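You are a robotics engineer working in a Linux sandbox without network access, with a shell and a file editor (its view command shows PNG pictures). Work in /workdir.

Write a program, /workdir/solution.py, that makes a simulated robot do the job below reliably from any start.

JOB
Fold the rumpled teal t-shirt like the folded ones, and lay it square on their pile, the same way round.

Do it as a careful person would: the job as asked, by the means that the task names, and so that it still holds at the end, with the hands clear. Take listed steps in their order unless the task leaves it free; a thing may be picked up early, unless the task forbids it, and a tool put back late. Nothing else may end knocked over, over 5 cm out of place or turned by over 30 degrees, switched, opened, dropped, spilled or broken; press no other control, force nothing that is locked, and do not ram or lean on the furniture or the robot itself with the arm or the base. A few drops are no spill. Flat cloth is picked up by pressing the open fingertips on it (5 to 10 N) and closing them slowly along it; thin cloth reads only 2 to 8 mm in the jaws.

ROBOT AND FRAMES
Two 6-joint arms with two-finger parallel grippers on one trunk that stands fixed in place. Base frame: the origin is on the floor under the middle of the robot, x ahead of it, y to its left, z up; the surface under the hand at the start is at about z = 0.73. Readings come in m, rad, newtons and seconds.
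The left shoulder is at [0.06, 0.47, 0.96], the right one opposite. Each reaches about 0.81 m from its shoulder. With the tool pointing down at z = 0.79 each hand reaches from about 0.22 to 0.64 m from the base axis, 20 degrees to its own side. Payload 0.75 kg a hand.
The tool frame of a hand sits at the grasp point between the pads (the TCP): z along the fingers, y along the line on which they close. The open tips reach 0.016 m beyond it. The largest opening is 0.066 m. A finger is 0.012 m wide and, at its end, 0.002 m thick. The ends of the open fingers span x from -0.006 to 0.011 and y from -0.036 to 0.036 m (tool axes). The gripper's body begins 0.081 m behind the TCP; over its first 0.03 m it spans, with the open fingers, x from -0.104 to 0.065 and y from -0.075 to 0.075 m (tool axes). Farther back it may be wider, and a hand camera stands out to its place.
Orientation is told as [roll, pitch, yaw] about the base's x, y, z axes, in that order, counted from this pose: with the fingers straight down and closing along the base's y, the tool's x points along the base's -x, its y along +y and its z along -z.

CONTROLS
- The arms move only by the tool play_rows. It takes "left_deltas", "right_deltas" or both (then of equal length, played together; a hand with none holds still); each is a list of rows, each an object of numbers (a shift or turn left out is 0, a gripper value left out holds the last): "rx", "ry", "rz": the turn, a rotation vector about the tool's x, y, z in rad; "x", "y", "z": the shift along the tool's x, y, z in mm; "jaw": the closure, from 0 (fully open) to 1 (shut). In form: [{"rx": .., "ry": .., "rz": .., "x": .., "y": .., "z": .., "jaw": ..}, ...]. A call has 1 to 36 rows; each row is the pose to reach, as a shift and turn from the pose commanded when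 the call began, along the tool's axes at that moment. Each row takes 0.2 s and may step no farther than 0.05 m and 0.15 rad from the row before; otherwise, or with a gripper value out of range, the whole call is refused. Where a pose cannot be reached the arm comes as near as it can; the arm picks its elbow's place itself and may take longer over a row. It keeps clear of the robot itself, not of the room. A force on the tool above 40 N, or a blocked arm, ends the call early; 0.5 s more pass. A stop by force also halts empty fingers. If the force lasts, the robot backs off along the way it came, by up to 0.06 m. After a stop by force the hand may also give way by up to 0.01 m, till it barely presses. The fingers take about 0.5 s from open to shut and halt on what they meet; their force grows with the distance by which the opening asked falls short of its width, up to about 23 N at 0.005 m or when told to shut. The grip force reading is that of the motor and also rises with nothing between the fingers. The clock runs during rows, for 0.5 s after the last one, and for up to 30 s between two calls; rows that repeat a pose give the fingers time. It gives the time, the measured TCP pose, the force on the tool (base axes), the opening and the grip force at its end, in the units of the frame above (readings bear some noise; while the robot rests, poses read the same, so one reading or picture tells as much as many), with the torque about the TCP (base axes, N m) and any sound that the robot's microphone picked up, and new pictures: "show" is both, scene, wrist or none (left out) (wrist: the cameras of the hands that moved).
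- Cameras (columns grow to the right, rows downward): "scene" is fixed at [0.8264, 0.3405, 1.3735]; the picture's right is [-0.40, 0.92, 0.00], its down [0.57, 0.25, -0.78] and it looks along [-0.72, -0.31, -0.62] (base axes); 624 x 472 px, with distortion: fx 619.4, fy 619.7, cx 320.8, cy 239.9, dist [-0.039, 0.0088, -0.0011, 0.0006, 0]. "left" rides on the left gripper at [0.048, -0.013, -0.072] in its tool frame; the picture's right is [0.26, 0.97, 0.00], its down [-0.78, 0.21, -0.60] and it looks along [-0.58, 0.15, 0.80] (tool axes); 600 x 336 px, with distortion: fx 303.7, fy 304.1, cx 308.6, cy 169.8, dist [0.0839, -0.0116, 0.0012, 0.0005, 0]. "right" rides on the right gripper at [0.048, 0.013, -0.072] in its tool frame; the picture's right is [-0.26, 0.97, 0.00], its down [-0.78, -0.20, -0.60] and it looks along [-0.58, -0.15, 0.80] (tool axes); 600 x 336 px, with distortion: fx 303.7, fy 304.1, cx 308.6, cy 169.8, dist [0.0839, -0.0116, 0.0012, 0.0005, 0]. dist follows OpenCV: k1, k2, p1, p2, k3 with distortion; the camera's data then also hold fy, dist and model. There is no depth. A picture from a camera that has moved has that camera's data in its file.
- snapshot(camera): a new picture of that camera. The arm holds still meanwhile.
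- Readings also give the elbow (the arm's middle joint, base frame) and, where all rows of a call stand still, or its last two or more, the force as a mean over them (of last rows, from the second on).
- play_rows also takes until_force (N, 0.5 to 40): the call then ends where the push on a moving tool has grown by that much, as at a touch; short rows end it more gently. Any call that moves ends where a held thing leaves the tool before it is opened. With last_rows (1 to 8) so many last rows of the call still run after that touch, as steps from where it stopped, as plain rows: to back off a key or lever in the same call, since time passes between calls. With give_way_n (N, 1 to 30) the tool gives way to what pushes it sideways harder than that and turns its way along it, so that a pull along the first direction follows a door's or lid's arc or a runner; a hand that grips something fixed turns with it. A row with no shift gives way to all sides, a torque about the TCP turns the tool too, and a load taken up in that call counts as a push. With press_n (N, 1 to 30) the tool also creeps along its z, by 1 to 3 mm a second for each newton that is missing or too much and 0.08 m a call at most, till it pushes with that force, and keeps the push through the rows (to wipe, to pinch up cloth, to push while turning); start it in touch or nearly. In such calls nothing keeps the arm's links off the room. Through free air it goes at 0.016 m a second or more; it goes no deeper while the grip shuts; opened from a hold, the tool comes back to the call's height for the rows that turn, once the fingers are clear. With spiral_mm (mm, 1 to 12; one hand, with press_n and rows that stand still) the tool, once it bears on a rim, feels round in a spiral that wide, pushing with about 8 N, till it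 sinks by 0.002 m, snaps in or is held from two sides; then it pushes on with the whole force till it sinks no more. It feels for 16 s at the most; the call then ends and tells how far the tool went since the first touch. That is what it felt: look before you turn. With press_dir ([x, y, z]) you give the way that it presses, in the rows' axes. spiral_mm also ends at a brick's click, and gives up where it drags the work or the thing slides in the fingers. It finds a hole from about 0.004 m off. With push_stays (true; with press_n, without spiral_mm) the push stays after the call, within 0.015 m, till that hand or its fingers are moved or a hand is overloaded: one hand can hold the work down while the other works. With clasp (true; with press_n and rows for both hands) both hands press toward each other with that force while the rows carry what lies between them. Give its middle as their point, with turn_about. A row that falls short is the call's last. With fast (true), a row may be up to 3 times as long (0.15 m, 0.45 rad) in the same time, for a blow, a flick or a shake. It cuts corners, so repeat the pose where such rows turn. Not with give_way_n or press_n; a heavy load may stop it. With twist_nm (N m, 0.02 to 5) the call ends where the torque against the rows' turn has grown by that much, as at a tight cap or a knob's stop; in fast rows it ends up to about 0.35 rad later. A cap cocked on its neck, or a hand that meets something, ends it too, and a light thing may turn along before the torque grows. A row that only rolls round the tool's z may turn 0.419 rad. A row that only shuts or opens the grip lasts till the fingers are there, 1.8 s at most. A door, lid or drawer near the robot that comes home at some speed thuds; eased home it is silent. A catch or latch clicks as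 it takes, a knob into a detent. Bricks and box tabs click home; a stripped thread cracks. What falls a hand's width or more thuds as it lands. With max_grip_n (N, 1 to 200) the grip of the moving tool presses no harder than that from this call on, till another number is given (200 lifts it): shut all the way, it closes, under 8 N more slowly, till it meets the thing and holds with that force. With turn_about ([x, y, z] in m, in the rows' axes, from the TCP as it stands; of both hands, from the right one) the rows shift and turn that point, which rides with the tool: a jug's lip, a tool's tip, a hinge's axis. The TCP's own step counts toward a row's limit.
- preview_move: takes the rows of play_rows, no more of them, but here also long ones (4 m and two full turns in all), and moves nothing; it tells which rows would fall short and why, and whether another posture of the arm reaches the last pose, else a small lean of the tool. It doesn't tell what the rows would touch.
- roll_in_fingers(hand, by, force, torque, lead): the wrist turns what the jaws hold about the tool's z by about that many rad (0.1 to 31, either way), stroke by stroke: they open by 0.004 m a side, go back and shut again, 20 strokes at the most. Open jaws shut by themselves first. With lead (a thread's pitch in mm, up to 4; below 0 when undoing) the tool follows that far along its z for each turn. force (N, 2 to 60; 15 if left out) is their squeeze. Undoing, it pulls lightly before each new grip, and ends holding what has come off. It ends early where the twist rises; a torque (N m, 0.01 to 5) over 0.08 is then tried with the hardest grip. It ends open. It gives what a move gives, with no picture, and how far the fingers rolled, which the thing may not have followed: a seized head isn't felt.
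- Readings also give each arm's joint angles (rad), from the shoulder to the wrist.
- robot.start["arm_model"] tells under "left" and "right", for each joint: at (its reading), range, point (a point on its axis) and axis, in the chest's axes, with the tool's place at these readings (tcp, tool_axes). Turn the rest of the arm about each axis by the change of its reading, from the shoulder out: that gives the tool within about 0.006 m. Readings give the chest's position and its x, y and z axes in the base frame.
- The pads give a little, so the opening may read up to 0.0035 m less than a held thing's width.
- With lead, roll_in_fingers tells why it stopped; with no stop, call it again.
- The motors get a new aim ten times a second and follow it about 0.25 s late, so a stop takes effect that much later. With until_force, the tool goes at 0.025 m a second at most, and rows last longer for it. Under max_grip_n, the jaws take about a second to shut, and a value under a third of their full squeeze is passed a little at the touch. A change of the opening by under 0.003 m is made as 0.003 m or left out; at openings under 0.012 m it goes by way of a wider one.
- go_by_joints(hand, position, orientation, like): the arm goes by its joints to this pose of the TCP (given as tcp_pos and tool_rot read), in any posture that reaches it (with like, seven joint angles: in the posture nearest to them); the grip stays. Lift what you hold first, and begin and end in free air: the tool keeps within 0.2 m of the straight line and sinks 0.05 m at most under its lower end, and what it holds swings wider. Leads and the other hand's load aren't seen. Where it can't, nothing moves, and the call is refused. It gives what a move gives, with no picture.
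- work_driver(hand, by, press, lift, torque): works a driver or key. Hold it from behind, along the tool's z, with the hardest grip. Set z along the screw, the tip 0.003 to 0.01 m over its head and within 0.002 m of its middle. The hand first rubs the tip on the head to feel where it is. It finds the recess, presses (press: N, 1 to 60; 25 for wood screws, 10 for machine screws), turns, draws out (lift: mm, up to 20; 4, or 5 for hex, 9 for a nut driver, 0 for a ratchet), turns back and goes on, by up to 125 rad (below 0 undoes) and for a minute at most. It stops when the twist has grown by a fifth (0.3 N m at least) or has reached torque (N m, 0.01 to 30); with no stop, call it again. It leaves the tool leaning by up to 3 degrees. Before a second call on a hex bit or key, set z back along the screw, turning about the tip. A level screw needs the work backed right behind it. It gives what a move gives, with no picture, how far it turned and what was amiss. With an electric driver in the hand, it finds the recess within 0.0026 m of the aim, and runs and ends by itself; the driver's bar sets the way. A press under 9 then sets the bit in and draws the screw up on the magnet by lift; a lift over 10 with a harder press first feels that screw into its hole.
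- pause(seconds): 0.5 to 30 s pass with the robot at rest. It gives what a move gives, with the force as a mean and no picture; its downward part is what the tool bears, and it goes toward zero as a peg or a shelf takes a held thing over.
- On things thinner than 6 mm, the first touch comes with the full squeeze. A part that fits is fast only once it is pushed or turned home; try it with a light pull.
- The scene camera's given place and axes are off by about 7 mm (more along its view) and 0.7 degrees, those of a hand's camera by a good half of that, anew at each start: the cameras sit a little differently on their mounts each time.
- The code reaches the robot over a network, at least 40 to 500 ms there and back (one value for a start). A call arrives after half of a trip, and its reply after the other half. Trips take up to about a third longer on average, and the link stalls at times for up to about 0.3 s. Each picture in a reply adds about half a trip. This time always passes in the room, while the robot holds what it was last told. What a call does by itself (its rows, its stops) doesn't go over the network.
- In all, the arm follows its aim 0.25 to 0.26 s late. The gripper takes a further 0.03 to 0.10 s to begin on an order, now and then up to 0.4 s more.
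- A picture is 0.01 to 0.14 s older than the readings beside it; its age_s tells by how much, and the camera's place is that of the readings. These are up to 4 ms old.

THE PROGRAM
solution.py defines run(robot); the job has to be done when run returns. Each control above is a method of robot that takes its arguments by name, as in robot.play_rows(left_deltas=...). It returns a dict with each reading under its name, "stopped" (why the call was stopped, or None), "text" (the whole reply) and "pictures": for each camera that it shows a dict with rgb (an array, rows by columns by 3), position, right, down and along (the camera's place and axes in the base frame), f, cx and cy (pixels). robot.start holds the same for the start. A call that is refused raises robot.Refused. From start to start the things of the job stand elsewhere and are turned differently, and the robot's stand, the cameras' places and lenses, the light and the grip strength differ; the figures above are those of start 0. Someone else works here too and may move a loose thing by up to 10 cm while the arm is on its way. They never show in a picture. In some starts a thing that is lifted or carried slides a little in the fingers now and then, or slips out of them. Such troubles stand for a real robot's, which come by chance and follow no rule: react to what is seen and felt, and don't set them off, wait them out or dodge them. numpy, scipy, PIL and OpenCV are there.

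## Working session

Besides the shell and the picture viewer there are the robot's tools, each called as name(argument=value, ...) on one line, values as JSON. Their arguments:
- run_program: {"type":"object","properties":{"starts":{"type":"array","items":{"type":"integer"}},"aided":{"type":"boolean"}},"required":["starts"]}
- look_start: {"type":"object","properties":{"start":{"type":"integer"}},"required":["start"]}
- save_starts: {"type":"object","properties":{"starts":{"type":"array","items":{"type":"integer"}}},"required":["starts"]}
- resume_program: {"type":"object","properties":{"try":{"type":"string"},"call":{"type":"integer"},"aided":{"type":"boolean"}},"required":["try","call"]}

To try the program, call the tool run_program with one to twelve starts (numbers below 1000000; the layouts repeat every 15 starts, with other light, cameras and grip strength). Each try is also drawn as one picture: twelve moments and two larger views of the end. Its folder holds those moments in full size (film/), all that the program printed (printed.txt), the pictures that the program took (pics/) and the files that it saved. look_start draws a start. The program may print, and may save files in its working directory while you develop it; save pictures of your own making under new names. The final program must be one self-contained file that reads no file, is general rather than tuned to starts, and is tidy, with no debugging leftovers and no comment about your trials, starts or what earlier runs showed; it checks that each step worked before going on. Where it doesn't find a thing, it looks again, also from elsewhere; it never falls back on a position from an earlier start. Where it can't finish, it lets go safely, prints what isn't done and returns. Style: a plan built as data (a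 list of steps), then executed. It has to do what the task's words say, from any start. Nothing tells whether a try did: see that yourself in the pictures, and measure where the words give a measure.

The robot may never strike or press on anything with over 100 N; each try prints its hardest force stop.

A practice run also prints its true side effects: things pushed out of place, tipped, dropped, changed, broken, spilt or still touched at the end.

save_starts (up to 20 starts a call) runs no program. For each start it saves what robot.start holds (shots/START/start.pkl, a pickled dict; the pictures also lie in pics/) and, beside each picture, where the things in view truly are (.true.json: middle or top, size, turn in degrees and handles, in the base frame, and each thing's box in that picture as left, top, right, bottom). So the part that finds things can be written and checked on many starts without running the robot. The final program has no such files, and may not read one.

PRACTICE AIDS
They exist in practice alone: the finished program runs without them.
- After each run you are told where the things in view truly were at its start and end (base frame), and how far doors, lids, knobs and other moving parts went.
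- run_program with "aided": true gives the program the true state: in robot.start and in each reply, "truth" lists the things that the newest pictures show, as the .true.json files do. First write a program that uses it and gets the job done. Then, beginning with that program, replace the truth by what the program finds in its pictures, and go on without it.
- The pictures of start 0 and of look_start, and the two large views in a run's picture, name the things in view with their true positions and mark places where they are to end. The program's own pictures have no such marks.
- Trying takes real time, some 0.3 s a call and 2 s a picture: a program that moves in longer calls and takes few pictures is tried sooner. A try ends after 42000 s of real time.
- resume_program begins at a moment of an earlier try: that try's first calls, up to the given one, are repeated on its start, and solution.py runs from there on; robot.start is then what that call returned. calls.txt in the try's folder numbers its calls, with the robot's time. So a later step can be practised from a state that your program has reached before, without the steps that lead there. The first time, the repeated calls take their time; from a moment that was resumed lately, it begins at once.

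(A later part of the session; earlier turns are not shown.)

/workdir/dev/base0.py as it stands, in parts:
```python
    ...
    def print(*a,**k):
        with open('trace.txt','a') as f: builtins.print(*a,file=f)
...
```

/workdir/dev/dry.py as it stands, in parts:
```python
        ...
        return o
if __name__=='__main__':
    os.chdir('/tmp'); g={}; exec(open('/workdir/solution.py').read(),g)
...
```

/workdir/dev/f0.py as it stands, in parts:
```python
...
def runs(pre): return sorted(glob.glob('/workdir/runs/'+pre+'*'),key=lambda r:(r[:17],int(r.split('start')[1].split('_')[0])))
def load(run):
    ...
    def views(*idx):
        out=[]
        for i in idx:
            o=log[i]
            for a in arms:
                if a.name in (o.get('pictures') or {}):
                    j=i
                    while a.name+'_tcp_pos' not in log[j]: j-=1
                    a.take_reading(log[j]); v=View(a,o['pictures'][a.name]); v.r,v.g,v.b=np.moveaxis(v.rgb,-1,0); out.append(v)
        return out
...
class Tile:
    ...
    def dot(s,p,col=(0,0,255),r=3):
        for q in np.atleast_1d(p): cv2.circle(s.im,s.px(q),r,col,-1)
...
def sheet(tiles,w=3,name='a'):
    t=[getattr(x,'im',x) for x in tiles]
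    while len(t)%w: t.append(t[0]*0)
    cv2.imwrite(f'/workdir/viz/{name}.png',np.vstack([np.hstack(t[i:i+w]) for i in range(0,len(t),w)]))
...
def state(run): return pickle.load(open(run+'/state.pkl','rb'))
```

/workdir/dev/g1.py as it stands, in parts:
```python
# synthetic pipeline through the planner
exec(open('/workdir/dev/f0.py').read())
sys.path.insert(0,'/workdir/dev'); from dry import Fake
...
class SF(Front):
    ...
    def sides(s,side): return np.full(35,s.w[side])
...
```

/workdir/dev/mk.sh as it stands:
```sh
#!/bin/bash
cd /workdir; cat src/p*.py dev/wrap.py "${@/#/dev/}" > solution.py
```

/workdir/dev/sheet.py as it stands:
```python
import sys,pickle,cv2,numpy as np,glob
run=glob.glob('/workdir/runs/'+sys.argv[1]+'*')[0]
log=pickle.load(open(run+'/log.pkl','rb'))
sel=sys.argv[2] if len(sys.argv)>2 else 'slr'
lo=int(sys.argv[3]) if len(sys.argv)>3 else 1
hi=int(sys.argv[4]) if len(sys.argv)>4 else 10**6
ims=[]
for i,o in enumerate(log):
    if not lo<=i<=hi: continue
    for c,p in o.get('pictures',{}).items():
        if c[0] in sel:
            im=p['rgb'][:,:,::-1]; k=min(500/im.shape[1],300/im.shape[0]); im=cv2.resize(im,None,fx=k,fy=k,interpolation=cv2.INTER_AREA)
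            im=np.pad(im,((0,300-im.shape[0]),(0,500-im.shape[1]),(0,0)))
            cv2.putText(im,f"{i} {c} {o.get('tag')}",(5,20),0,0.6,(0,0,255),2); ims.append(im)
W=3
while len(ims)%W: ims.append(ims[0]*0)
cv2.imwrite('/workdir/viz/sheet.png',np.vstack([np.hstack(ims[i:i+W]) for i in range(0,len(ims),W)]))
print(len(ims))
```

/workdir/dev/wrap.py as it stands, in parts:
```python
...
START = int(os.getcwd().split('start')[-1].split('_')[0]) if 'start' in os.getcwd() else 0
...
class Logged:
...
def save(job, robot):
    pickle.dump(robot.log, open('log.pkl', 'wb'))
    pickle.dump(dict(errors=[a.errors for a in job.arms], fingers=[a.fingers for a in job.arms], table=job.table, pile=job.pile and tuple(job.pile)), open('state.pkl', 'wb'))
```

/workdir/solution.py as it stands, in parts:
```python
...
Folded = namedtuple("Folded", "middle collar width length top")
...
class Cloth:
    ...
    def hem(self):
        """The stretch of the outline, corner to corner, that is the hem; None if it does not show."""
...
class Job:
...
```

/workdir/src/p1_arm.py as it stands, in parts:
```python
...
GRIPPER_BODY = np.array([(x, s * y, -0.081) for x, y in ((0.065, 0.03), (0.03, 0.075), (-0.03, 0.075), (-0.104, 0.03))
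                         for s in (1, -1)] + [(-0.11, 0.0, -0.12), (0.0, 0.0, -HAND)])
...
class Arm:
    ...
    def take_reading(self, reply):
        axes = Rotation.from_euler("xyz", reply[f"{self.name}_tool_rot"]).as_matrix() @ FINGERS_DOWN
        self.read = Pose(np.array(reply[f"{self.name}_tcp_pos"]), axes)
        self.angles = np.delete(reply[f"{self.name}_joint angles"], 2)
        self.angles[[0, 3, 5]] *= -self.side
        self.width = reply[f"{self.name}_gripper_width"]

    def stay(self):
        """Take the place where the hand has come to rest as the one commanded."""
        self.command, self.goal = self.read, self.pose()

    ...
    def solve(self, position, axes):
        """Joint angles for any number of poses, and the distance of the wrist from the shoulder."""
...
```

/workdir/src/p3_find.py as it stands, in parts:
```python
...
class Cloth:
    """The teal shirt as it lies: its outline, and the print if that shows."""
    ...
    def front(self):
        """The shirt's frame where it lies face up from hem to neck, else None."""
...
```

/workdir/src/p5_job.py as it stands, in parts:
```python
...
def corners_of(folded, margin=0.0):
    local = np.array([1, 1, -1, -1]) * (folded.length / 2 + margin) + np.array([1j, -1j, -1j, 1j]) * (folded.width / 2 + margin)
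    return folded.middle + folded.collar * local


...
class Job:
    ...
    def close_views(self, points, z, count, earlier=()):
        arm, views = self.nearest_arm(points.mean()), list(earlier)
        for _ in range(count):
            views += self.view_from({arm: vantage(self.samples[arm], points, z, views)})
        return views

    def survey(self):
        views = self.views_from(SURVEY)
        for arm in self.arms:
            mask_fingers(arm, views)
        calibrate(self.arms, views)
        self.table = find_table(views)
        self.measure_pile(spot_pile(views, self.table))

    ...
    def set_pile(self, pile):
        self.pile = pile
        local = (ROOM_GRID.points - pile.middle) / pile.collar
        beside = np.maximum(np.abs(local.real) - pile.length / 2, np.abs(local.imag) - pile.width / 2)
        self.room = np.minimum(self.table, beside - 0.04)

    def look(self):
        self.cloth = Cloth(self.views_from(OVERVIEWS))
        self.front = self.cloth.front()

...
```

View /workdir/viz/a.png

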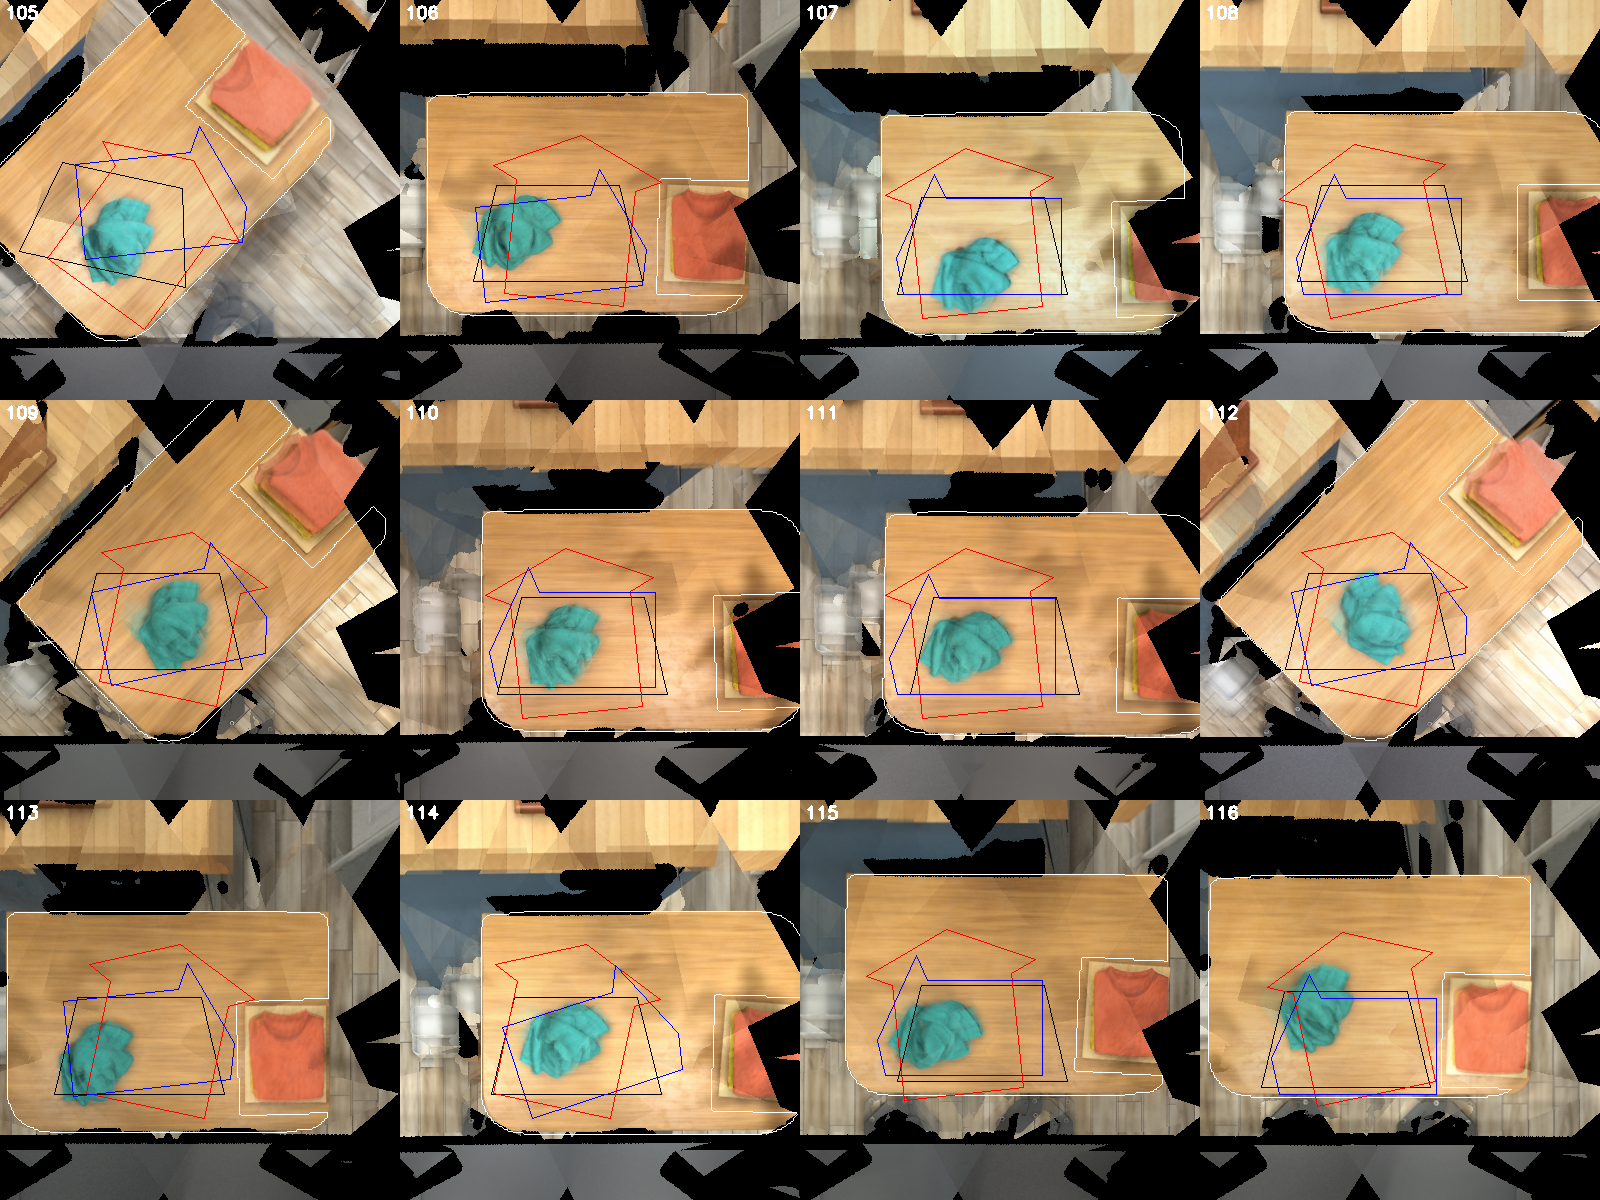

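```bash
cd /workdir; cat >> dev/wrap.py <<'E'
import glob, traceback
def begin(robot):
    robot = Logged(robot); job = Job(robot); robot.arms = job.arms
    return robot, job
def restore(job):
    old = sorted(glob.glob(f'/workdir/runs/*_start{START}/state.pkl'))
    if not old: return job.survey()
    S = pickle.load(open(old[0], 'rb')); job.table = S['table']; job.set_pile(Folded(*S['pile']))
    for a, e, f in zip(job.arms, S['errors'], S['fingers']): a.errors, a.fingers = e, f; a.stay()
def seen(job):
    c, f = job.cloth, job.front
    s = f'area {c.area:.3f} whole {c.whole} hem {c.hem() is not None}'
    if f: s += f' L {f.length:.3f} ' + ' '.join(str((f.sides(k)[1::4] * 1000).astype(int)) for k in (1, -1))
    return s
E
cat > dev/x2.py <<'E'
def run(robot):
    global TUCK
    robot, job = begin(robot); V = {107: 0, 108: 1, 110: 2, 111: 0, 113: 1, 114: 2}[START]
    TUCK = TUCK._replace(way=[TUCK.way, [(0.01, 0.05), (0.05, 0.10), (0.08, 0.10), (0.01, 0.035), (-0.015, 0.02)],
        [(0.015, 0.05), (0.07, 0.12), (0.13, 0.16), (0.06, 0.085), (0.0, 0.035), (-0.03, 0.02)]][V])
    try:
        restore(job)
        for name in ('shake_out', 'lay_flat', 'fold_side', 'tuck_side', 'stack'):
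            robot.tag = 'look'; job.look(); print(seen(job))
            robot.tag = name; getattr(job, name)(); save(job, robot)
        robot.tag = 'final'; job.close_views(corners_of(job.pile, 0.02), job.pile.top + 0.02, 3)
    except Exception: print(traceback.format_exc()[-300:])
    finally: save(job, robot)
E
dev/mk.sh x2.py
```

```text
(no output)
```

run_program(starts=[107,108,110,111,113,114], aided=true)

```text
start 107: the program ran to its end; ended at 40 s after 12 calls; force stops 1, the hardest at 40 N; side effects: none; picture: runs/012_start107/film.png
truly, at the start (base frame, m): small teal t-shirt middle [0.329, -0.015, 0.762], its own corners (two of the hem, then the upper outer ends) [[0.251, -0.007, 0.731], [0.323, -0.011, 0.731], [0.362, -0.121, 0.731], [0.288, 0.07, 0.731]], the middle of its top edge [0.408, -0.051, 0.735], 21% lying open; folded orange t-shirt middle [0.37, -0.51, 0.769], turned -89.0 degrees; folded yellow t-shirt middle [0.38, -0.505, 0.748], turned -91.0 degrees; linen board middle [0.375, -0.505, 0.734], turned -90.0 degrees
truly, at the end (base frame, m): small teal t-shirt middle [0.514, 0.182, 0.752], its own corners (two of the hem, then the upper outer ends) [[0.49, 0.226, 0.723], [0.508, 0.153, 0.732], [0.623, 0.094, 0.731], [0.336, 0.17, 0.735]], the middle of its top edge [0.561, 0.157, 0.788], 25% lying open
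area 0.028 whole True hem False
area 0.035 whole False hem False
st):
  File "solution.py", line 1159, in run
    robot.tag = name; getattr(job, name)(); save(job, robot)
                      ~~~~~~~~~~~~~~~~~~^^
  File "solution.py", line 1060, in lay_flat
    way = unit(hem[-1] - hem[0])
               ~~~^^^^
TypeError: 'NoneType' object is not subscriptable

start 108: the program ran to its end; ended at 176 s after 48 calls; force stops 0; side effects: none; picture: runs/012_start108/film.png
truly, at the start (base frame, m): small teal t-shirt middle [0.379, 0.023, 0.762], its own corners (two of the hem, then the upper outer ends) [[0.301, 0.007, 0.731], [0.371, 0.025, 0.731], [0.442, -0.068, 0.731], [0.313, 0.091, 0.731]], the middle of its top edge [0.465, 0.013, 0.735], 21% lying open; folded orange t-shirt middle [0.409, -0.518, 0.769], turned -89.0 degrees; folded yellow t-shirt middle [0.419, -0.514, 0.748], turned -91.0 degrees; linen board middle [0.414, -0.513, 0.734], turned -90.0 degrees
truly, at the end (base frame, m): small teal t-shirt middle [0.446, -0.505, 0.796], its own corners (two of the hem, then the upper outer ends) [[0.483, -0.462, 0.781], [0.516, -0.581, 0.777], [0.549, -0.558, 0.74], [0.495, -0.425, 0.78]], the middle of its top edge [0.511, -0.512, 0.784], 25% lying open; folded orange t-shirt middle [0.409, -0.518, 0.769], turned -89.0 degrees; folded yellow t-shirt middle [0.419, -0.514, 0.748], turned -91.0 degrees; linen board middle [0.414, -0.513, 0.734], turned -90.0 degrees
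truly, parts that move: pepper mill crank turns from 0 (shut) to 360 (open) degrees: 0 at the start, 0 to 0 on the way, 0 at the end; coffee mill drawer slides from 0 (shut) to 70 (open) mm: -0 at the start, -0 to -0 on the way, -0 at the end; coffee mill crank turns from 0 (shut) to 360 (open) degrees: -0 at the start, -0 to -0 on the way, -0 at the end
area 0.028 whole True hem False
area 0.097 whole True hem True
area 0.129 whole True hem True L 0.416 [160 159 155 147 142 164 187 164 120] [161 160 158 158 155 161 225 216 177]
area 0.118 whole True hem False L 0.425 [59 50 59 66 72 79 88 95 94] [217 218 211 205 196 190 189 243 245]
area 0.075 whole True hem False L 0.442 [ 91  74  73  79  83  90  96 105 101] [83 82 86 87 89 90 91 93 94]

start 110: the program ran to its end; ended at 43 s after 12 calls; force stops 0; side effects: none; picture: runs/012_start110/film.png
truly, at the start (base frame, m): small teal t-shirt middle [0.391, 0.019, 0.762], its own corners (two of the hem, then the upper outer ends) [[0.316, -0.006, 0.731], [0.384, 0.02, 0.731], [0.465, -0.064, 0.731], [0.319, 0.079, 0.731]], the middle of its top edge [0.478, 0.018, 0.735], 21% lying open; folded orange t-shirt middle [0.378, -0.513, 0.769], turned -88.0 degrees; folded yellow t-shirt middle [0.388, -0.508, 0.748], turned -91.0 degrees; linen board middle [0.383, -0.508, 0.734], turned -89.0 degrees
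truly, at the end (base frame, m): small teal t-shirt middle [0.371, -0.065, 0.737], its own corners (two of the hem, then the upper outer ends) [[0.523, 0.074, 0.732], [0.561, -0.208, 0.732], [0.319, -0.296, 0.737], [0.301, 0.117, 0.756]], the middle of its top edge [0.405, -0.07, 0.736], 65% lying open
area 0.028 whole True hem False
area 0.094 whole True hem False
st):
  File "solution.py", line 1159, in run
    robot.tag = name; getattr(job, name)(); save(job, robot)
                      ~~~~~~~~~~~~~~~~~~^^
  File "solution.py", line 1060, in lay_flat
    way = unit(hem[-1] - hem[0])
               ~~~^^^^
TypeError: 'NoneType' object is not subscriptable

start 111: the program ran to its end; ended at 114 s after 31 calls; force stops 0; side effects: none; picture: runs/012_start111/film.png
truly, at the start (base frame, m): small teal t-shirt middle [0.402, 0.015, 0.762], its own corners (two of the hem, then the upper outer ends) [[0.325, 0.035, 0.731], [0.396, 0.02, 0.731], [0.419, -0.094, 0.731], [0.373, 0.105, 0.731]], the middle of its top edge [0.475, -0.032, 0.735], 21% lying open; folded orange t-shirt middle [0.381, -0.511, 0.769], turned -91.0 degrees; folded yellow t-shirt middle [0.391, -0.509, 0.748], turned -94.0 degrees; linen board middle [0.386, -0.507, 0.734], turned -92.0 degrees
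truly, at the end (base frame, m): small teal t-shirt middle [0.536, 0.032, 0.745], its own corners (two of the hem, then the upper outer ends) [[0.465, -0.157, 0.735], [0.474, -0.147, 0.732], [0.666, 0.056, 0.733], [0.516, 0.156, 0.733]], the middle of its top edge [0.592, 0.207, 0.744], 38% lying open
truly, parts that move: coffee mill drawer slides from 0 (shut) to 70 (open) mm: -0 at the start, -0 to -0 on the way, -0 at the end; pepper mill crank turns from 0 (shut) to 360 (open) degrees: 0 at the start, 0 to 0 on the way, 0 at the end
area 0.028 whole True hem False
area 0.097 whole True hem True
area 0.143 whole False hem True L 0.432 [162 163 164 162 161 162 216 236 169] [161 161 162 161 159 160 208 227 171]
area 0.052 whole True hem False
= max((1, -1), key=lambda side: np.median(front.sides(side)))
  File "solution.py", line 1097, in <lambda>
    side = max((1, -1), key=lambda side: np.median(front.sides(side)))
                                                   ^^^^^^^^^^^
AttributeError: 'NoneType' object has no attribute 'sides'

start 113: the program ran to its end; ended at 194 s after 48 calls; force stops 0; side effects: none; picture: runs/012_start113/film.png
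truly, at the start (base frame, m): small teal t-shirt middle [0.351, 0.192, 0.762], its own corners (two of the hem, then the upper outer ends) [[0.275, 0.168, 0.731], [0.343, 0.194, 0.731], [0.422, 0.108, 0.731], [0.279, 0.253, 0.731]], the middle of its top edge [0.437, 0.19, 0.735], 21% lying open; folded orange t-shirt middle [0.37, -0.31, 0.769], turned -89.0 degrees; folded yellow t-shirt middle [0.38, -0.305, 0.748], turned -91.0 degrees; linen board middle [0.375, -0.305, 0.734], turned -90.0 degrees
truly, at the end (base frame, m): small teal t-shirt middle [0.404, -0.305, 0.801], its own corners (two of the hem, then the upper outer ends) [[0.443, -0.237, 0.781], [0.469, -0.298, 0.801], [0.437, -0.316, 0.808], [0.5, -0.228, 0.77]], the middle of its top edge [0.488, -0.337, 0.77], 25% lying open; folded orange t-shirt middle [0.37, -0.31, 0.769], turned -89.0 degrees; folded yellow t-shirt middle [0.38, -0.305, 0.748], turned -91.0 degrees; linen board middle [0.375, -0.305, 0.734], turned -90.0 degrees
area 0.029 whole True hem False
area 0.096 whole True hem True
area 0.138 whole True hem True L 0.425 [158 160 160 160 161 167 218 238 190] [157 158 155 153 151 151 188 195 163]
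area 0.114 whole True hem True L 0.427 [161 155 154 156 156 198 222 214 164] [115 115 117 117 115 111 107 109 105]
area 0.089 whole True hem False L 0.433 [113 114 110 110 108 103 101 101  97] [100 104 108 110 110 111 113 115 115]

start 114: the program ran to its end; ended at 125 s after 31 calls; force stops 0; side effects: none; picture: runs/012_start114/film.png
truly, at the start (base frame, m): small teal t-shirt middle [0.415, 0.014, 0.762], its own corners (two of the hem, then the upper outer ends) [[0.336, 0.024, 0.731], [0.409, 0.018, 0.731], [0.445, -0.093, 0.731], [0.375, 0.1, 0.731]], the middle of its top edge [0.493, -0.024, 0.735], 21% lying open; folded orange t-shirt middle [0.374, -0.509, 0.769], turned -94.0 degrees
truly, at the end (base frame, m): small teal t-shirt middle [0.526, 0.101, 0.747], its own corners (two of the hem, then the upper outer ends) [[0.393, -0.035, 0.732], [0.442, -0.092, 0.732], [0.628, 0.05, 0.743], [0.497, 0.204, 0.74]], the middle of its top edge [0.59, 0.211, 0.733], 34% lying open
area 0.028 whole True hem False
area 0.091 whole True hem True
area 0.130 whole True hem True L 0.427 [159 159 155 151 141 161 183 163 130] [159 156 154 152 149 146 187 211 159]
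area 0.048 whole True hem False
= max((1, -1), key=lambda side: np.median(front.sides(side)))
  File "solution.py", line 1097, in <lambda>
    side = max((1, -1), key=lambda side: np.median(front.sides(side)))
                                                   ^^^^^^^^^^^
AttributeError: 'NoneType' object has no attribute 'sides'
```

```bash
cd /workdir; cat > dev/v1.py <<'E'
# mosaics of each look in some runs:  v1.py PREFIX [first look] [count]
exec(open('/workdir/dev/f0.py').read())
def looks(log):
    out=[]; 
    for i,o in enumerate(log):
        if o.get('tag')=='look' and o.get('pictures'):
            if out and all(log[k].get('tag')=='look' for k in range(out[-1][-1],i)): out[-1].append(i)
            else: out.append([i])
    return out
if __name__=='__main__':
    T=[]; lo=int(sys.argv[2]) if len(sys.argv)>2 else 1; cnt=int(sys.argv[3]) if len(sys.argv)>3 else 4; N=int(sys.argv[4]) if len(sys.argv)>4 else 300
    cols=[]
    for r in [r for p in sys.argv[1].split(',') for r in runs(p)]:
        log,arms,views=load(r); L=looks(log)[lo:lo+cnt]; col=[]
        for idx in L:
            V=views(*idx); C=Cloth(V); t=Tile(V,C.middle,0.29,0.735,N,f"{r[14:].replace('start','')} [{idx[0]}]")
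            h=C.hem(); F=C.front()
            if h is not None: t.dot(h[[0,-1]],(0,0,255),2)
            if F: t.dot([F.neck,F.hem],(255,0,0),2)
            col.append(t.im)
        cols.append(col+[np.zeros((N,N,3),np.uint8)]*(cnt-len(col)))
    sheet([c[k] for k in range(cnt) for c in cols],len(cols) if cnt>1 else 3)
E
python dev/v1.py 012; for s in 107 111 114; do echo $s; grep -v look runs/012_start$s/trace.txt | cut -c1-330; done
```

```text
107
[4] shake_out n=25 t=15.3 real=55 l:[0.281 0.073 0.887] e=[12.291 11.845  5.403] F=[-0.2, 20.9, 5.2] w=0.04 r:[ 0.36  -0.106  0.887] e=[ 17.815 -21.732   2.8  ] F=[2.4, -24.8, 3.4] w=0.04
[5] shake_out n=4 t=17.0 real=63 l:[0.281 0.073 0.782] e=[11.65  10.799  4.977] F=[0.1, 18.0, 5.5] w=0.04 r:[ 0.36  -0.106  0.782] e=[ 18.613 -21.915   2.889] F=[5.4, -19.5, 2.1] w=0.04 right left
[6] shake_out n=6 t=18.9 real=84 l:[0.271 0.062 0.742] e=[15.35  24.878  9.761] F=[1.4, -4.1, -5.6] w=0.04 r:[ 0.341 -0.083  0.745] e=[ 31.817 -48.42    3.725] F=[5.4, 6.7, -5.9] w=0.04 stopped:stopped in row 3 (right hand): the force on the tool passed its limit at 40 N (the readings are from after the stop) (hand on the other 
[7] shake_out n=15 t=22.8 real=271 l:[0.633 0.184 1.07 ] e=[-2.378  0.823  4.517] F=[3.5, -3.0, 2.5] w=0.0016 r:[ 0.637 -0.258  1.073] e=[-4.514 -3.807 12.081] F=[-15.7, -5.8, -5.0] w=0.0 stops so far:1, the hardest at 40 N
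[8] shake_out n=11 t=25.9 real=388 l:[0.301 0.184 0.77 ] e=[ 7.051 -5.323 15.361] F=[1.9, -1.8, 4.3] w=0.0016 r:[ 0.301 -0.254  0.77 ] e=[ 7.13   3.12  15.887] F=[1.5, 1.2, 4.7] w=0.0 stops so far:1, the hardest at 40 N
[9] shake_out n=6 t=28.3 real=436 l:[0.286 0.184 0.91 ] e=[0.018 3.668 0.103] F=[0.1, 0.6, -6.4] w=0.0296 r:[ 0.286 -0.254  0.91 ] e=[-1.207 -3.862  2.102] F=[1.3, 2.1, -7.8] w=0.03 stops so far:1, the hardest at 40 N
111
[4] shake_out n=20 t=11.9 real=42 l:[0.367 0.102 0.887] e=[0.729 2.384 6.082] F=[-6.3, 6.7, 0.6] w=0.0411 r:[ 0.417 -0.087  0.887] e=[-0.524 -3.702  2.61 ] F=[-10.4, -11.3, -0.5] w=0.041
[5] shake_out n=4 t=13.3 real=50 l:[0.367 0.102 0.782] e=[ 4.732 -2.12   7.586] F=[1.2, -1.7, 3.5] w=0.0411 r:[ 0.417 -0.087  0.782] e=[3.402 1.478 7.538] F=[2.8, 2.8, 2.4] w=0.041 right left
[6] shake_out n=6 t=20.9 real=412 l:[0.363 0.104 0.739] e=[ 3.318 -4.584  9.899] F=[-0.3, 1.2, 9.5] w=0.0049 r:[ 0.413 -0.088  0.74 ] e=[7.051 3.995 8.929] F=[-0.9, -0.7, 7.3] w=0.0046
[7] shake_out n=13 t=24.1 real=489 l:[0.605 0.156 1.073] e=[ -0.214  -6.799 -22.976] F=[11.8, -9.7, 1.0] w=0.0044 r:[ 0.605 -0.288  1.073] e=[ -0.269   9.862 -16.549] F=[17.2, 11.2, 4.5] w=0.0044
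[8] shake_out n=11 t=26.9 real=552 l:[0.274 0.152 0.771] e=[ 4.372 -2.544  7.891] F=[2.2, -1.9, 4.2] w=0.0022 r:[ 0.274 -0.288  0.771] e=[5.059 2.53  6.471] F=[2.3, 2.0, 4.5] w=0.0044
[9] shake_out n=6 t=29.4 real=591 l:[0.259 0.152 0.911] e=[-3.064  3.535 -7.84 ] F=[0.6, -0.2, -7.5] w=0.0303 r:[ 0.259 -0.288  0.911] e=[-2.568 -0.271 -7.228] F=[0.3, -1.3, -7.0] w=0.0304
[13] lay_flat n=21 t=44.7 real=636 l:[0.546 0.056 0.889] e=[0.785 0.228 4.724] F=[-3.5, 2.8, 2.0] w=0.0364 r:[ 0.523 -0.232  0.887] e=[-2.134 -3.934  4.418] F=[-13.6, -7.2, -0.5] w=0.0364
[14] lay_flat n=4 t=46.1 real=643 l:[0.546 0.056 0.784] e=[ 1.168 -2.255  8.821] F=[-5.6, 3.6, 4.1] w=0.0364 r:[ 0.523 -0.232  0.782] e=[1.328 0.481 8.053] F=[3.4, 2.3, 3.0] w=0.0364 right left
[15] lay_flat n=6 t=53.8 real=767 l:[0.545 0.058 0.74 ] e=[ 2.036 -6.063  9.856] F=[-3.9, 1.9, 7.1] w=0.0043 r:[ 0.521 -0.233  0.739] e=[2.113 3.059 9.17 ] F=[-6.8, -4.2, 8.1] w=0.0032
[16] lay_flat n=15 t=57.5 real=826 l:[0.607 0.158 1.189] e=[  6.018  -1.506 -20.971] F=[-0.1, 0.9, -6.0] w=0.0037 r:[ 0.634 -0.139  1.186] e=[  1.308   1.337 -10.7  ] F=[-9.5, -6.0, -5.9] w=0.0031
[17] lay_flat n=19 t=61.9 real=893 l:[0.217 0.115 0.763] e=[ 2.316 -2.55   4.999] F=[-5.5, 5.4, 4.1] w=0.0036 r:[ 0.246 -0.18   0.765] e=[2.321 0.561 3.031] F=[-6.2, -7.1, 2.8] w=0.0031
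[18] lay_flat n=6 t=63.9 real=922 l:[0.203 0.113 0.903] e=[  0.763  -0.107 -11.334] F=[-0.4, 0.4, -6.9] w=0.0296 r:[ 0.231 -0.181  0.905] e=[ -0.299  -2.852 -10.485] F=[-0.6, -1.2, -6.4] w=0.0301
[22] fold_side n=34 t=83.9 real=972 l:[0.563 0.099 0.889] e=[-1.14   2.374  3.149] F=[-14.0, 13.4, 0.9] w=0.0347 r:[0.202 0.051 0.889] e=[ 1.739 -3.094  1.479] F=[-7.6, -18.3, -0.3] w=0.0342
[23] fold_side n=4 t=85.4 real=978 l:[0.563 0.099 0.784] e=[ 3.844 -2.354 10.461] F=[3.0, -2.4, 3.5] w=0.0347 r:[0.202 0.051 0.784] e=[3.688 1.761 5.451] F=[2.7, 4.7, 3.5] w=0.0342 right left
[24] fold_side n=6 t=93.4 real=1130 l:[0.559 0.101 0.738] e=[ 4.703 -3.3    8.884] F=[-9.0, 8.5, 7.2] w=0.0031 r:[0.198 0.05  0.744] e=[3.405 5.389 8.581] F=[-1.3, -4.1, 9.5] w=0.0029
[25] fold_side n=21 t=97.7 real=1214 l:[0.575 0.139 1.07 ] e=[ 13.722   4.697 -49.704] F=[17.8, -16.5, 3.1] w=0.0031 r:[ 0.539 -0.241  1.073] e=[-95.747  54.029 -58.669] F=[-1.2, 0.2, -5.2] w=0.0022 right hand out of reach, approached as far as the arm can:row 18 (row 18: joint 6 at its end (1 is at the shoulder); short by 0.029
[26] fold_side n=14 t=98.7 real=1229 l:[0.278 0.169 0.764] e=[279.386 -11.055 233.59 ] F=[15.2, -13.6, -0.8] w=0.0031 r:[ 0.243 -0.209  0.764] e=[200.559  24.835 257.015] F=[6.6, 11.4, -0.6] w=0.0022 right hand out of reach, approached as far as the arm can:row 1 (row 1: joint 6 at its end (1 is at the shoulder); short by 0.016 
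[27] fold_side n=6 t=100.3 real=1254 l:[0.263 0.17  0.904] e=[252.026   0.912 138.354] F=[11.7, -12.7, 1.5] w=0.0299 r:[ 0.43  -0.186  1.155] e=[   1.596    0.197 -118.752] F=[10.1, 13.7, 1.3] w=0.0303 right hand out of reach, approached as far as the arm can:row 4 (row 4: joint 6 at its end (1 is at the shoulder); short by 0.04
114
[4] shake_out n=20 t=14.2 real=52 l:[0.372 0.103 0.887] e=[-1.903  3.998  3.502] F=[-7.0, 9.4, -0.2] w=0.0406 r:[ 0.446 -0.079  0.887] e=[ 0.562 -2.73   1.964] F=[-12.7, -13.8, -1.0] w=0.0411
[5] shake_out n=4 t=16.1 real=60 l:[0.372 0.103 0.782] e=[ 1.302 -3.44   8.419] F=[1.5, -2.4, 3.9] w=0.0406 r:[ 0.446 -0.079  0.782] e=[-0.014  1.458  4.863] F=[2.5, 2.5, 4.5] w=0.0411 right left
[6] shake_out n=6 t=26.6 real=483 l:[0.371 0.106 0.739] e=[ 2.335 -6.998 10.206] F=[-5.2, 5.0, 8.0] w=0.0062 r:[ 0.446 -0.08   0.742] e=[1.226 2.332 6.292] F=[3.2, 2.5, 5.7] w=0.0047
[7] shake_out n=12 t=30.0 real=571 l:[0.605 0.2   1.073] e=[-7.441 -6.004 -4.59 ] F=[-16.4, 7.8, -7.5] w=0.0044 r:[ 0.605 -0.24   1.073] e=[ -2.219  12.935 -17.374] F=[19.0, 13.5, 6.9] w=0.0047
[8] shake_out n=11 t=33.2 real=639 l:[0.274 0.2   0.771] e=[ 1.901 -5.732  7.993] F=[2.8, -6.3, 4.0] w=0.0044 r:[ 0.274 -0.24   0.771] e=[ 5.211  7.333 10.83 ] F=[3.0, 4.8, 3.9] w=0.0044
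[9] shake_out n=6 t=35.5 real=675 l:[0.259 0.2   0.911] e=[-2.091  0.492 -8.326] F=[-1.3, 0.4, -7.9] w=0.0304 r:[ 0.259 -0.24   0.911] e=[-2.471 -1.324 -5.475] F=[1.0, -1.5, -7.1] w=0.0304
[13] lay_flat n=22 t=53.6 real=717 l:[0.481 0.128 0.887] e=[0.614 1.478 1.995] F=[-14.3, 13.1, -2.7] w=0.0346 r:[ 0.517 -0.153  0.887] e=[0.495 0.302 1.374] F=[-16.4, -11.7, -2.5] w=0.0346
[14] lay_flat n=4 t=55.4 real=722 l:[0.481 0.128 0.782] e=[ 2.618 -2.824  8.761] F=[3.6, -1.6, 3.4] w=0.0346 r:[ 0.517 -0.153  0.782] e=[2.286 1.637 6.273] F=[5.2, 3.6, 3.8] w=0.0346 right left
[15] lay_flat n=6 t=63.7 real=859 l:[0.478 0.131 0.739] e=[ 0.978 -5.592  8.005] F=[3.8, -3.4, 8.4] w=0.0042 r:[ 0.514 -0.154  0.741] e=[2.406 2.122 7.391] F=[-8.9, -5.6, 7.4] w=0.0034
[16] lay_flat n=15 t=67.7 real=930 l:[0.598 0.172 1.186] e=[  5.406  -3.695 -21.176] F=[14.4, -15.8, 6.1] w=0.0031 r:[ 0.658 -0.112  1.184] e=[-5.24  -0.363 -2.822] F=[-15.3, -11.7, -5.7] w=0.0031
[17] lay_flat n=19 t=72.5 real=1003 l:[0.216 0.091 0.765] e=[-1.262 -0.559  1.952] F=[-6.2, 9.3, 2.9] w=0.0029 r:[ 0.274 -0.193  0.766] e=[ 1.043 -0.473  3.602] F=[-7.1, -6.8, 2.0] w=0.0031
[18] lay_flat n=6 t=74.1 real=1028 l:[0.202 0.088 0.905] e=[  12.622    3.763 -137.645] F=[-2.1, 2.6, 0.2] w=0.0299 r:[ 0.26  -0.196  0.906] e=[  14.165    2.366 -136.185] F=[-0.3, 1.8, 1.1] w=0.0302 stopped:stopped in row 3 (left hand): the arm was blocked (arm near the robot's body); the commanded pose is now the measured one 
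[22] fold_side n=33 t=97.5 real=1101 l:[0.564 0.103 0.889] e=[0.64  1.169 2.652] F=[-17.7, 14.6, -0.9] w=0.0348 r:[0.215 0.032 0.889] e=[ 1.629 -2.437  0.267] F=[-10.1, -19.0, -0.8] w=0.0359 stops so far:1
[23] fold_side n=4 t=99.2 real=1109 l:[0.564 0.103 0.784] e=[ 3.308 -0.604 10.545] F=[4.0, -3.4, 4.1] w=0.0348 r:[0.215 0.032 0.784] e=[2.863 1.223 5.444] F=[3.5, 4.8, 4.0] w=0.0359 stops so far:1 right left
[24] fold_side n=6 t=103.2 real=1168 l:[0.56  0.104 0.739] e=[ 5.008 -4.793  8.478] F=[-7.3, 6.0, 6.8] w=0.0034 r:[0.212 0.03  0.744] e=[4.448 1.458 6.555] F=[6.1, 10.2, 10.6] w=0.0034 stops so far:1
[25] fold_side n=22 t=107.1 real=1253 l:[0.542 0.151 1.071] e=[ 35.665  12.752 -93.19 ] F=[19.5, -15.1, 3.1] w=0.0034 r:[ 0.543 -0.221  1.071] e=[-165.14    83.626  -90.624] F=[-0.1, 0.8, -5.2] w=0.0031 right hand out of reach, approached as far as the arm can:row 15 (row 15: joint 6 at its end (1 is at the shoulder); short by 0
[26] fold_side n=13 t=108.3 real=1276 l:[0.248 0.151 0.764] e=[300.207  26.675 204.059] F=[15.3, -11.6, 2.0] w=0.0034 r:[ 0.247 -0.221  0.764] e=[130.678  79.773 212.004] F=[6.8, 13.5, -0.5] w=0.0031 right hand out of reach, approached as far as the arm can:row 1 (row 1: joint 6 at its end (1 is at the shoulder); short by 0.018 
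[27] fold_side n=6 t=110.5 real=1315 l:[0.233 0.151 0.904] e=[271.346  52.221 103.945] F=[12.7, -9.2, 2.6] w=0.0304 r:[ 0.36  -0.143  1.115] e=[   5.107   -1.18  -109.314] F=[7.9, 11.6, 0.4] w=0.0299 right hand out of reach, approached as far as the arm can:row 4 (row 4: joint 6 at its end (1 is at the shoulder); short by 0.034 
```

View /workdir/viz/a.png

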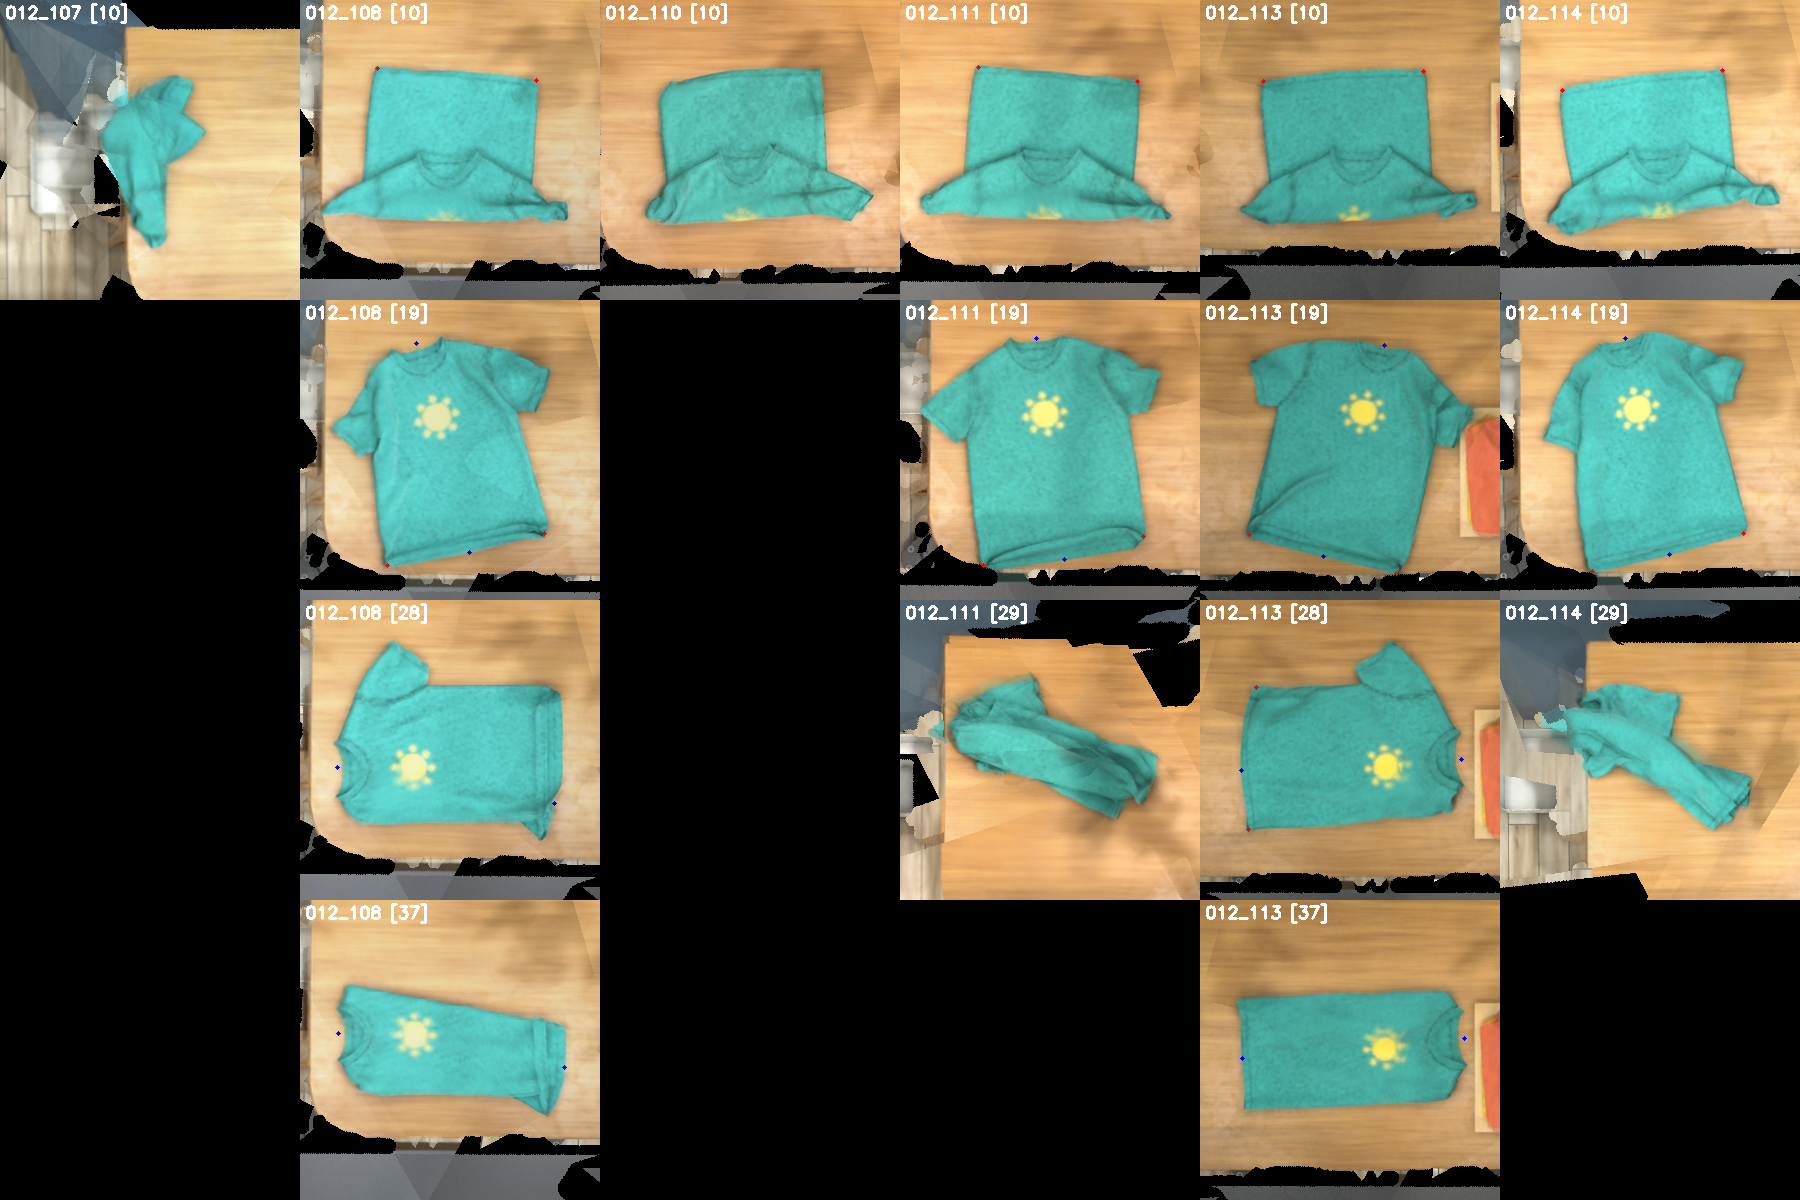

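```bash
cd /workdir; python - <<'E'
exec(open('/workdir/dev/f0.py').read())
for r,idx in (('012_start111',(24,25)),('012_start114',(17,18,24,25)),('012_start107',(5,6))):
    log,arms,views=load('runs/'+r)
    for i in idx:
        o=log[i]; print(r,i,[ (k,v) for k,v in o.items() if 'out of' in k or k=='stopped'])
        for a in arms:
            a.take_reading(o); g=o['goal'][a.name]; body=g[0]+GRIPPER_BODY@g[1].T
            print('  ',a.name,a.angles,'goal',a.solve(*g)[0],g[0],'x',g[1][:,0],'z',g[1][:,2],'minx',body[body[:,0].argmin()])
E
python dev/sheet.py 012_start113 lr 38 60
```

```text
012_start111 24 [('stopped', None)]
   left [-0.733  1.08   0.908  0.436  0.902  2.021] goal [-0.744  1.073  0.955  0.453  0.865  2.016] [0.559 0.101 0.738] x [0.893 0.115 0.435] z [ 0.431  0.056 -0.9  ] minx [0.409 0.082 0.799]
   right [ 1.178  1.066  0.918  0.405  1.297 -2.122] goal [ 1.16   1.076  0.929  0.426  1.34  -2.101] [0.198 0.05  0.744] x [ 0.9   -0.02  -0.435] z [-0.435  0.01  -0.9  ] minx [0.139 0.021 0.862]
012_start111 25 [('stopped', None), ('right hand out of reach, approached as far as the arm can', 'row 18 (row 18: joint 6 at its end (1 is at the shoulder); short by 0.029 m and 0.105 rad)')]
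   left [-0.749  0.731  0.782  0.719  1.288  0.866] goal [-0.805  0.644  0.832  0.833  1.282  0.556] [0.575 0.139 1.07 ] x [-0.192  0.97   0.149] z [ 0.75   0.243 -0.615] minx [0.425 0.091 1.193]
   right [ 0.953  0.536  1.166 -0.813  1.686 -3.06 ] goal [ 0.68   0.565  0.842 -0.663  1.652  2.478] [ 0.539 -0.241  1.073] x [ 0.376  0.878 -0.296] z [ 0.423 -0.447 -0.788] minx [ 0.432 -0.218  1.105]
012_start114 17 [('stopped', None)]
   left [-1.066  0.578  1.803 -0.365  0.836  0.515] goal [-1.042  0.6    1.783 -0.369  0.89   0.572] [0.216 0.091 0.765] x [-0.208  0.978  0.   ] z [-0.289 -0.061 -0.955] minx [0.164 0.11  0.865]
   right [ 0.841  0.461  2.009  0.124  0.826 -1.075] goal [ 0.86   0.471  2.01   0.128  0.785 -1.017] [ 0.274 -0.193  0.766] x [ 0.208 -0.978  0.   ] z [-0.146 -0.031 -0.989] minx [ 0.208 -0.177  0.857]
012_start114 18 [('stopped', "stopped in row 3 (left hand): the arm was blocked (arm near the robot's body); the commanded pose is now the measured one")]
   left [-1.07   0.581  1.799 -0.368  0.846  0.511] goal [-1.076  0.317  1.703 -0.306  1.224  0.405] [0.202 0.088 0.905] x [-0.208  0.978  0.   ] z [-0.289 -0.061 -0.955] minx [0.149 0.107 1.005]
   right [ 0.841  0.463  2.009  0.127  0.833 -1.075] goal [ 0.885  0.135  1.943  0.101  1.183 -0.939] [ 0.26  -0.196  0.906] x [ 0.208 -0.978  0.   ] z [-0.146 -0.031 -0.989] minx [ 0.193 -0.18   0.997]
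012_start114 24 [('stopped', None)]
   left [-0.709  1.101  0.819  0.223  0.951  2.25 ] goal [-0.697  1.117  0.824  0.242  0.991  2.283] [0.56  0.104 0.739] x [0.954 0.048 0.296] z [ 0.295  0.015 -0.955] minx [0.42  0.097 0.821]
   right [ 1.117  1.091  0.874  0.365  1.491 -2.354] goal [ 1.141  1.098  0.883  0.362  1.446 -2.298] [0.212 0.03  0.744] x [ 0.883  0.179 -0.435] z [-0.426 -0.086 -0.9  ] minx [0.149 0.048 0.862]
012_start114 25 [('stopped', None), ('right hand out of reach, approached as far as the arm can', 'row 15 (row 15: joint 6 at its end (1 is at the shoulder); short by 0.01 m and 0.052 rad)')]
   left [-0.651  0.684  0.869  0.312  1.241  1.463] goal [-0.825  0.625  0.803  0.76   1.468  0.731] [0.542 0.151 1.071] x [-0.143  0.945  0.296] z [ 0.642  0.316 -0.699] minx [0.413 0.087 1.211]
   right [ 1.021  0.665  1.026 -0.59   1.941 -3.054] goal [ 0.736  0.486  1.04  -0.779  1.441  2.523] [ 0.543 -0.221  1.071] x [ 0.282  0.913 -0.296] z [ 0.587 -0.408 -0.699] minx [ 0.425 -0.139  1.211]
012_start107 5 [('stopped', None)]
   left [-1.018  0.59   1.642 -0.058  0.878  0.112] goal [-1.062  0.613  1.639  0.     0.889  0.098] [0.281 0.073 0.782] x [-0.4    0.917  0.   ] z [-0.  0. -1.] minx [0.201 0.071 0.863]
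   right [ 0.852  0.653  1.569 -0.12   0.929 -1.084] goal [ 0.882  0.658  1.552 -0.     0.932 -1.1  ] [ 0.36  -0.106  0.782] x [ 0.4   -0.917  0.   ] z [ 0. -0. -1.] minx [ 0.279 -0.108  0.863]
012_start107 6 [('stopped', 'stopped in row 3 (right hand): the force on the tool passed its limit at 40 N (the readings are from after the stop) (hand on the other arm); the commanded pose is now the measured one')]
   left [-1.03   0.667  1.641 -0.056  0.84   0.065] goal [-1.094  0.71   1.618  0.     0.813  0.066] [0.271 0.062 0.742] x [-0.4    0.917  0.   ] z [-0.  0. -1.] minx [0.19  0.06  0.823]
   right [ 0.855  0.733  1.562 -0.12   0.897 -1.068] goal [ 0.942  0.752  1.517 -0.     0.872 -1.04 ] [ 0.341 -0.083  0.745] x [ 0.4   -0.917  0.   ] z [ 0. -0. -1.] minx [ 0.261 -0.086  0.826]
9
```

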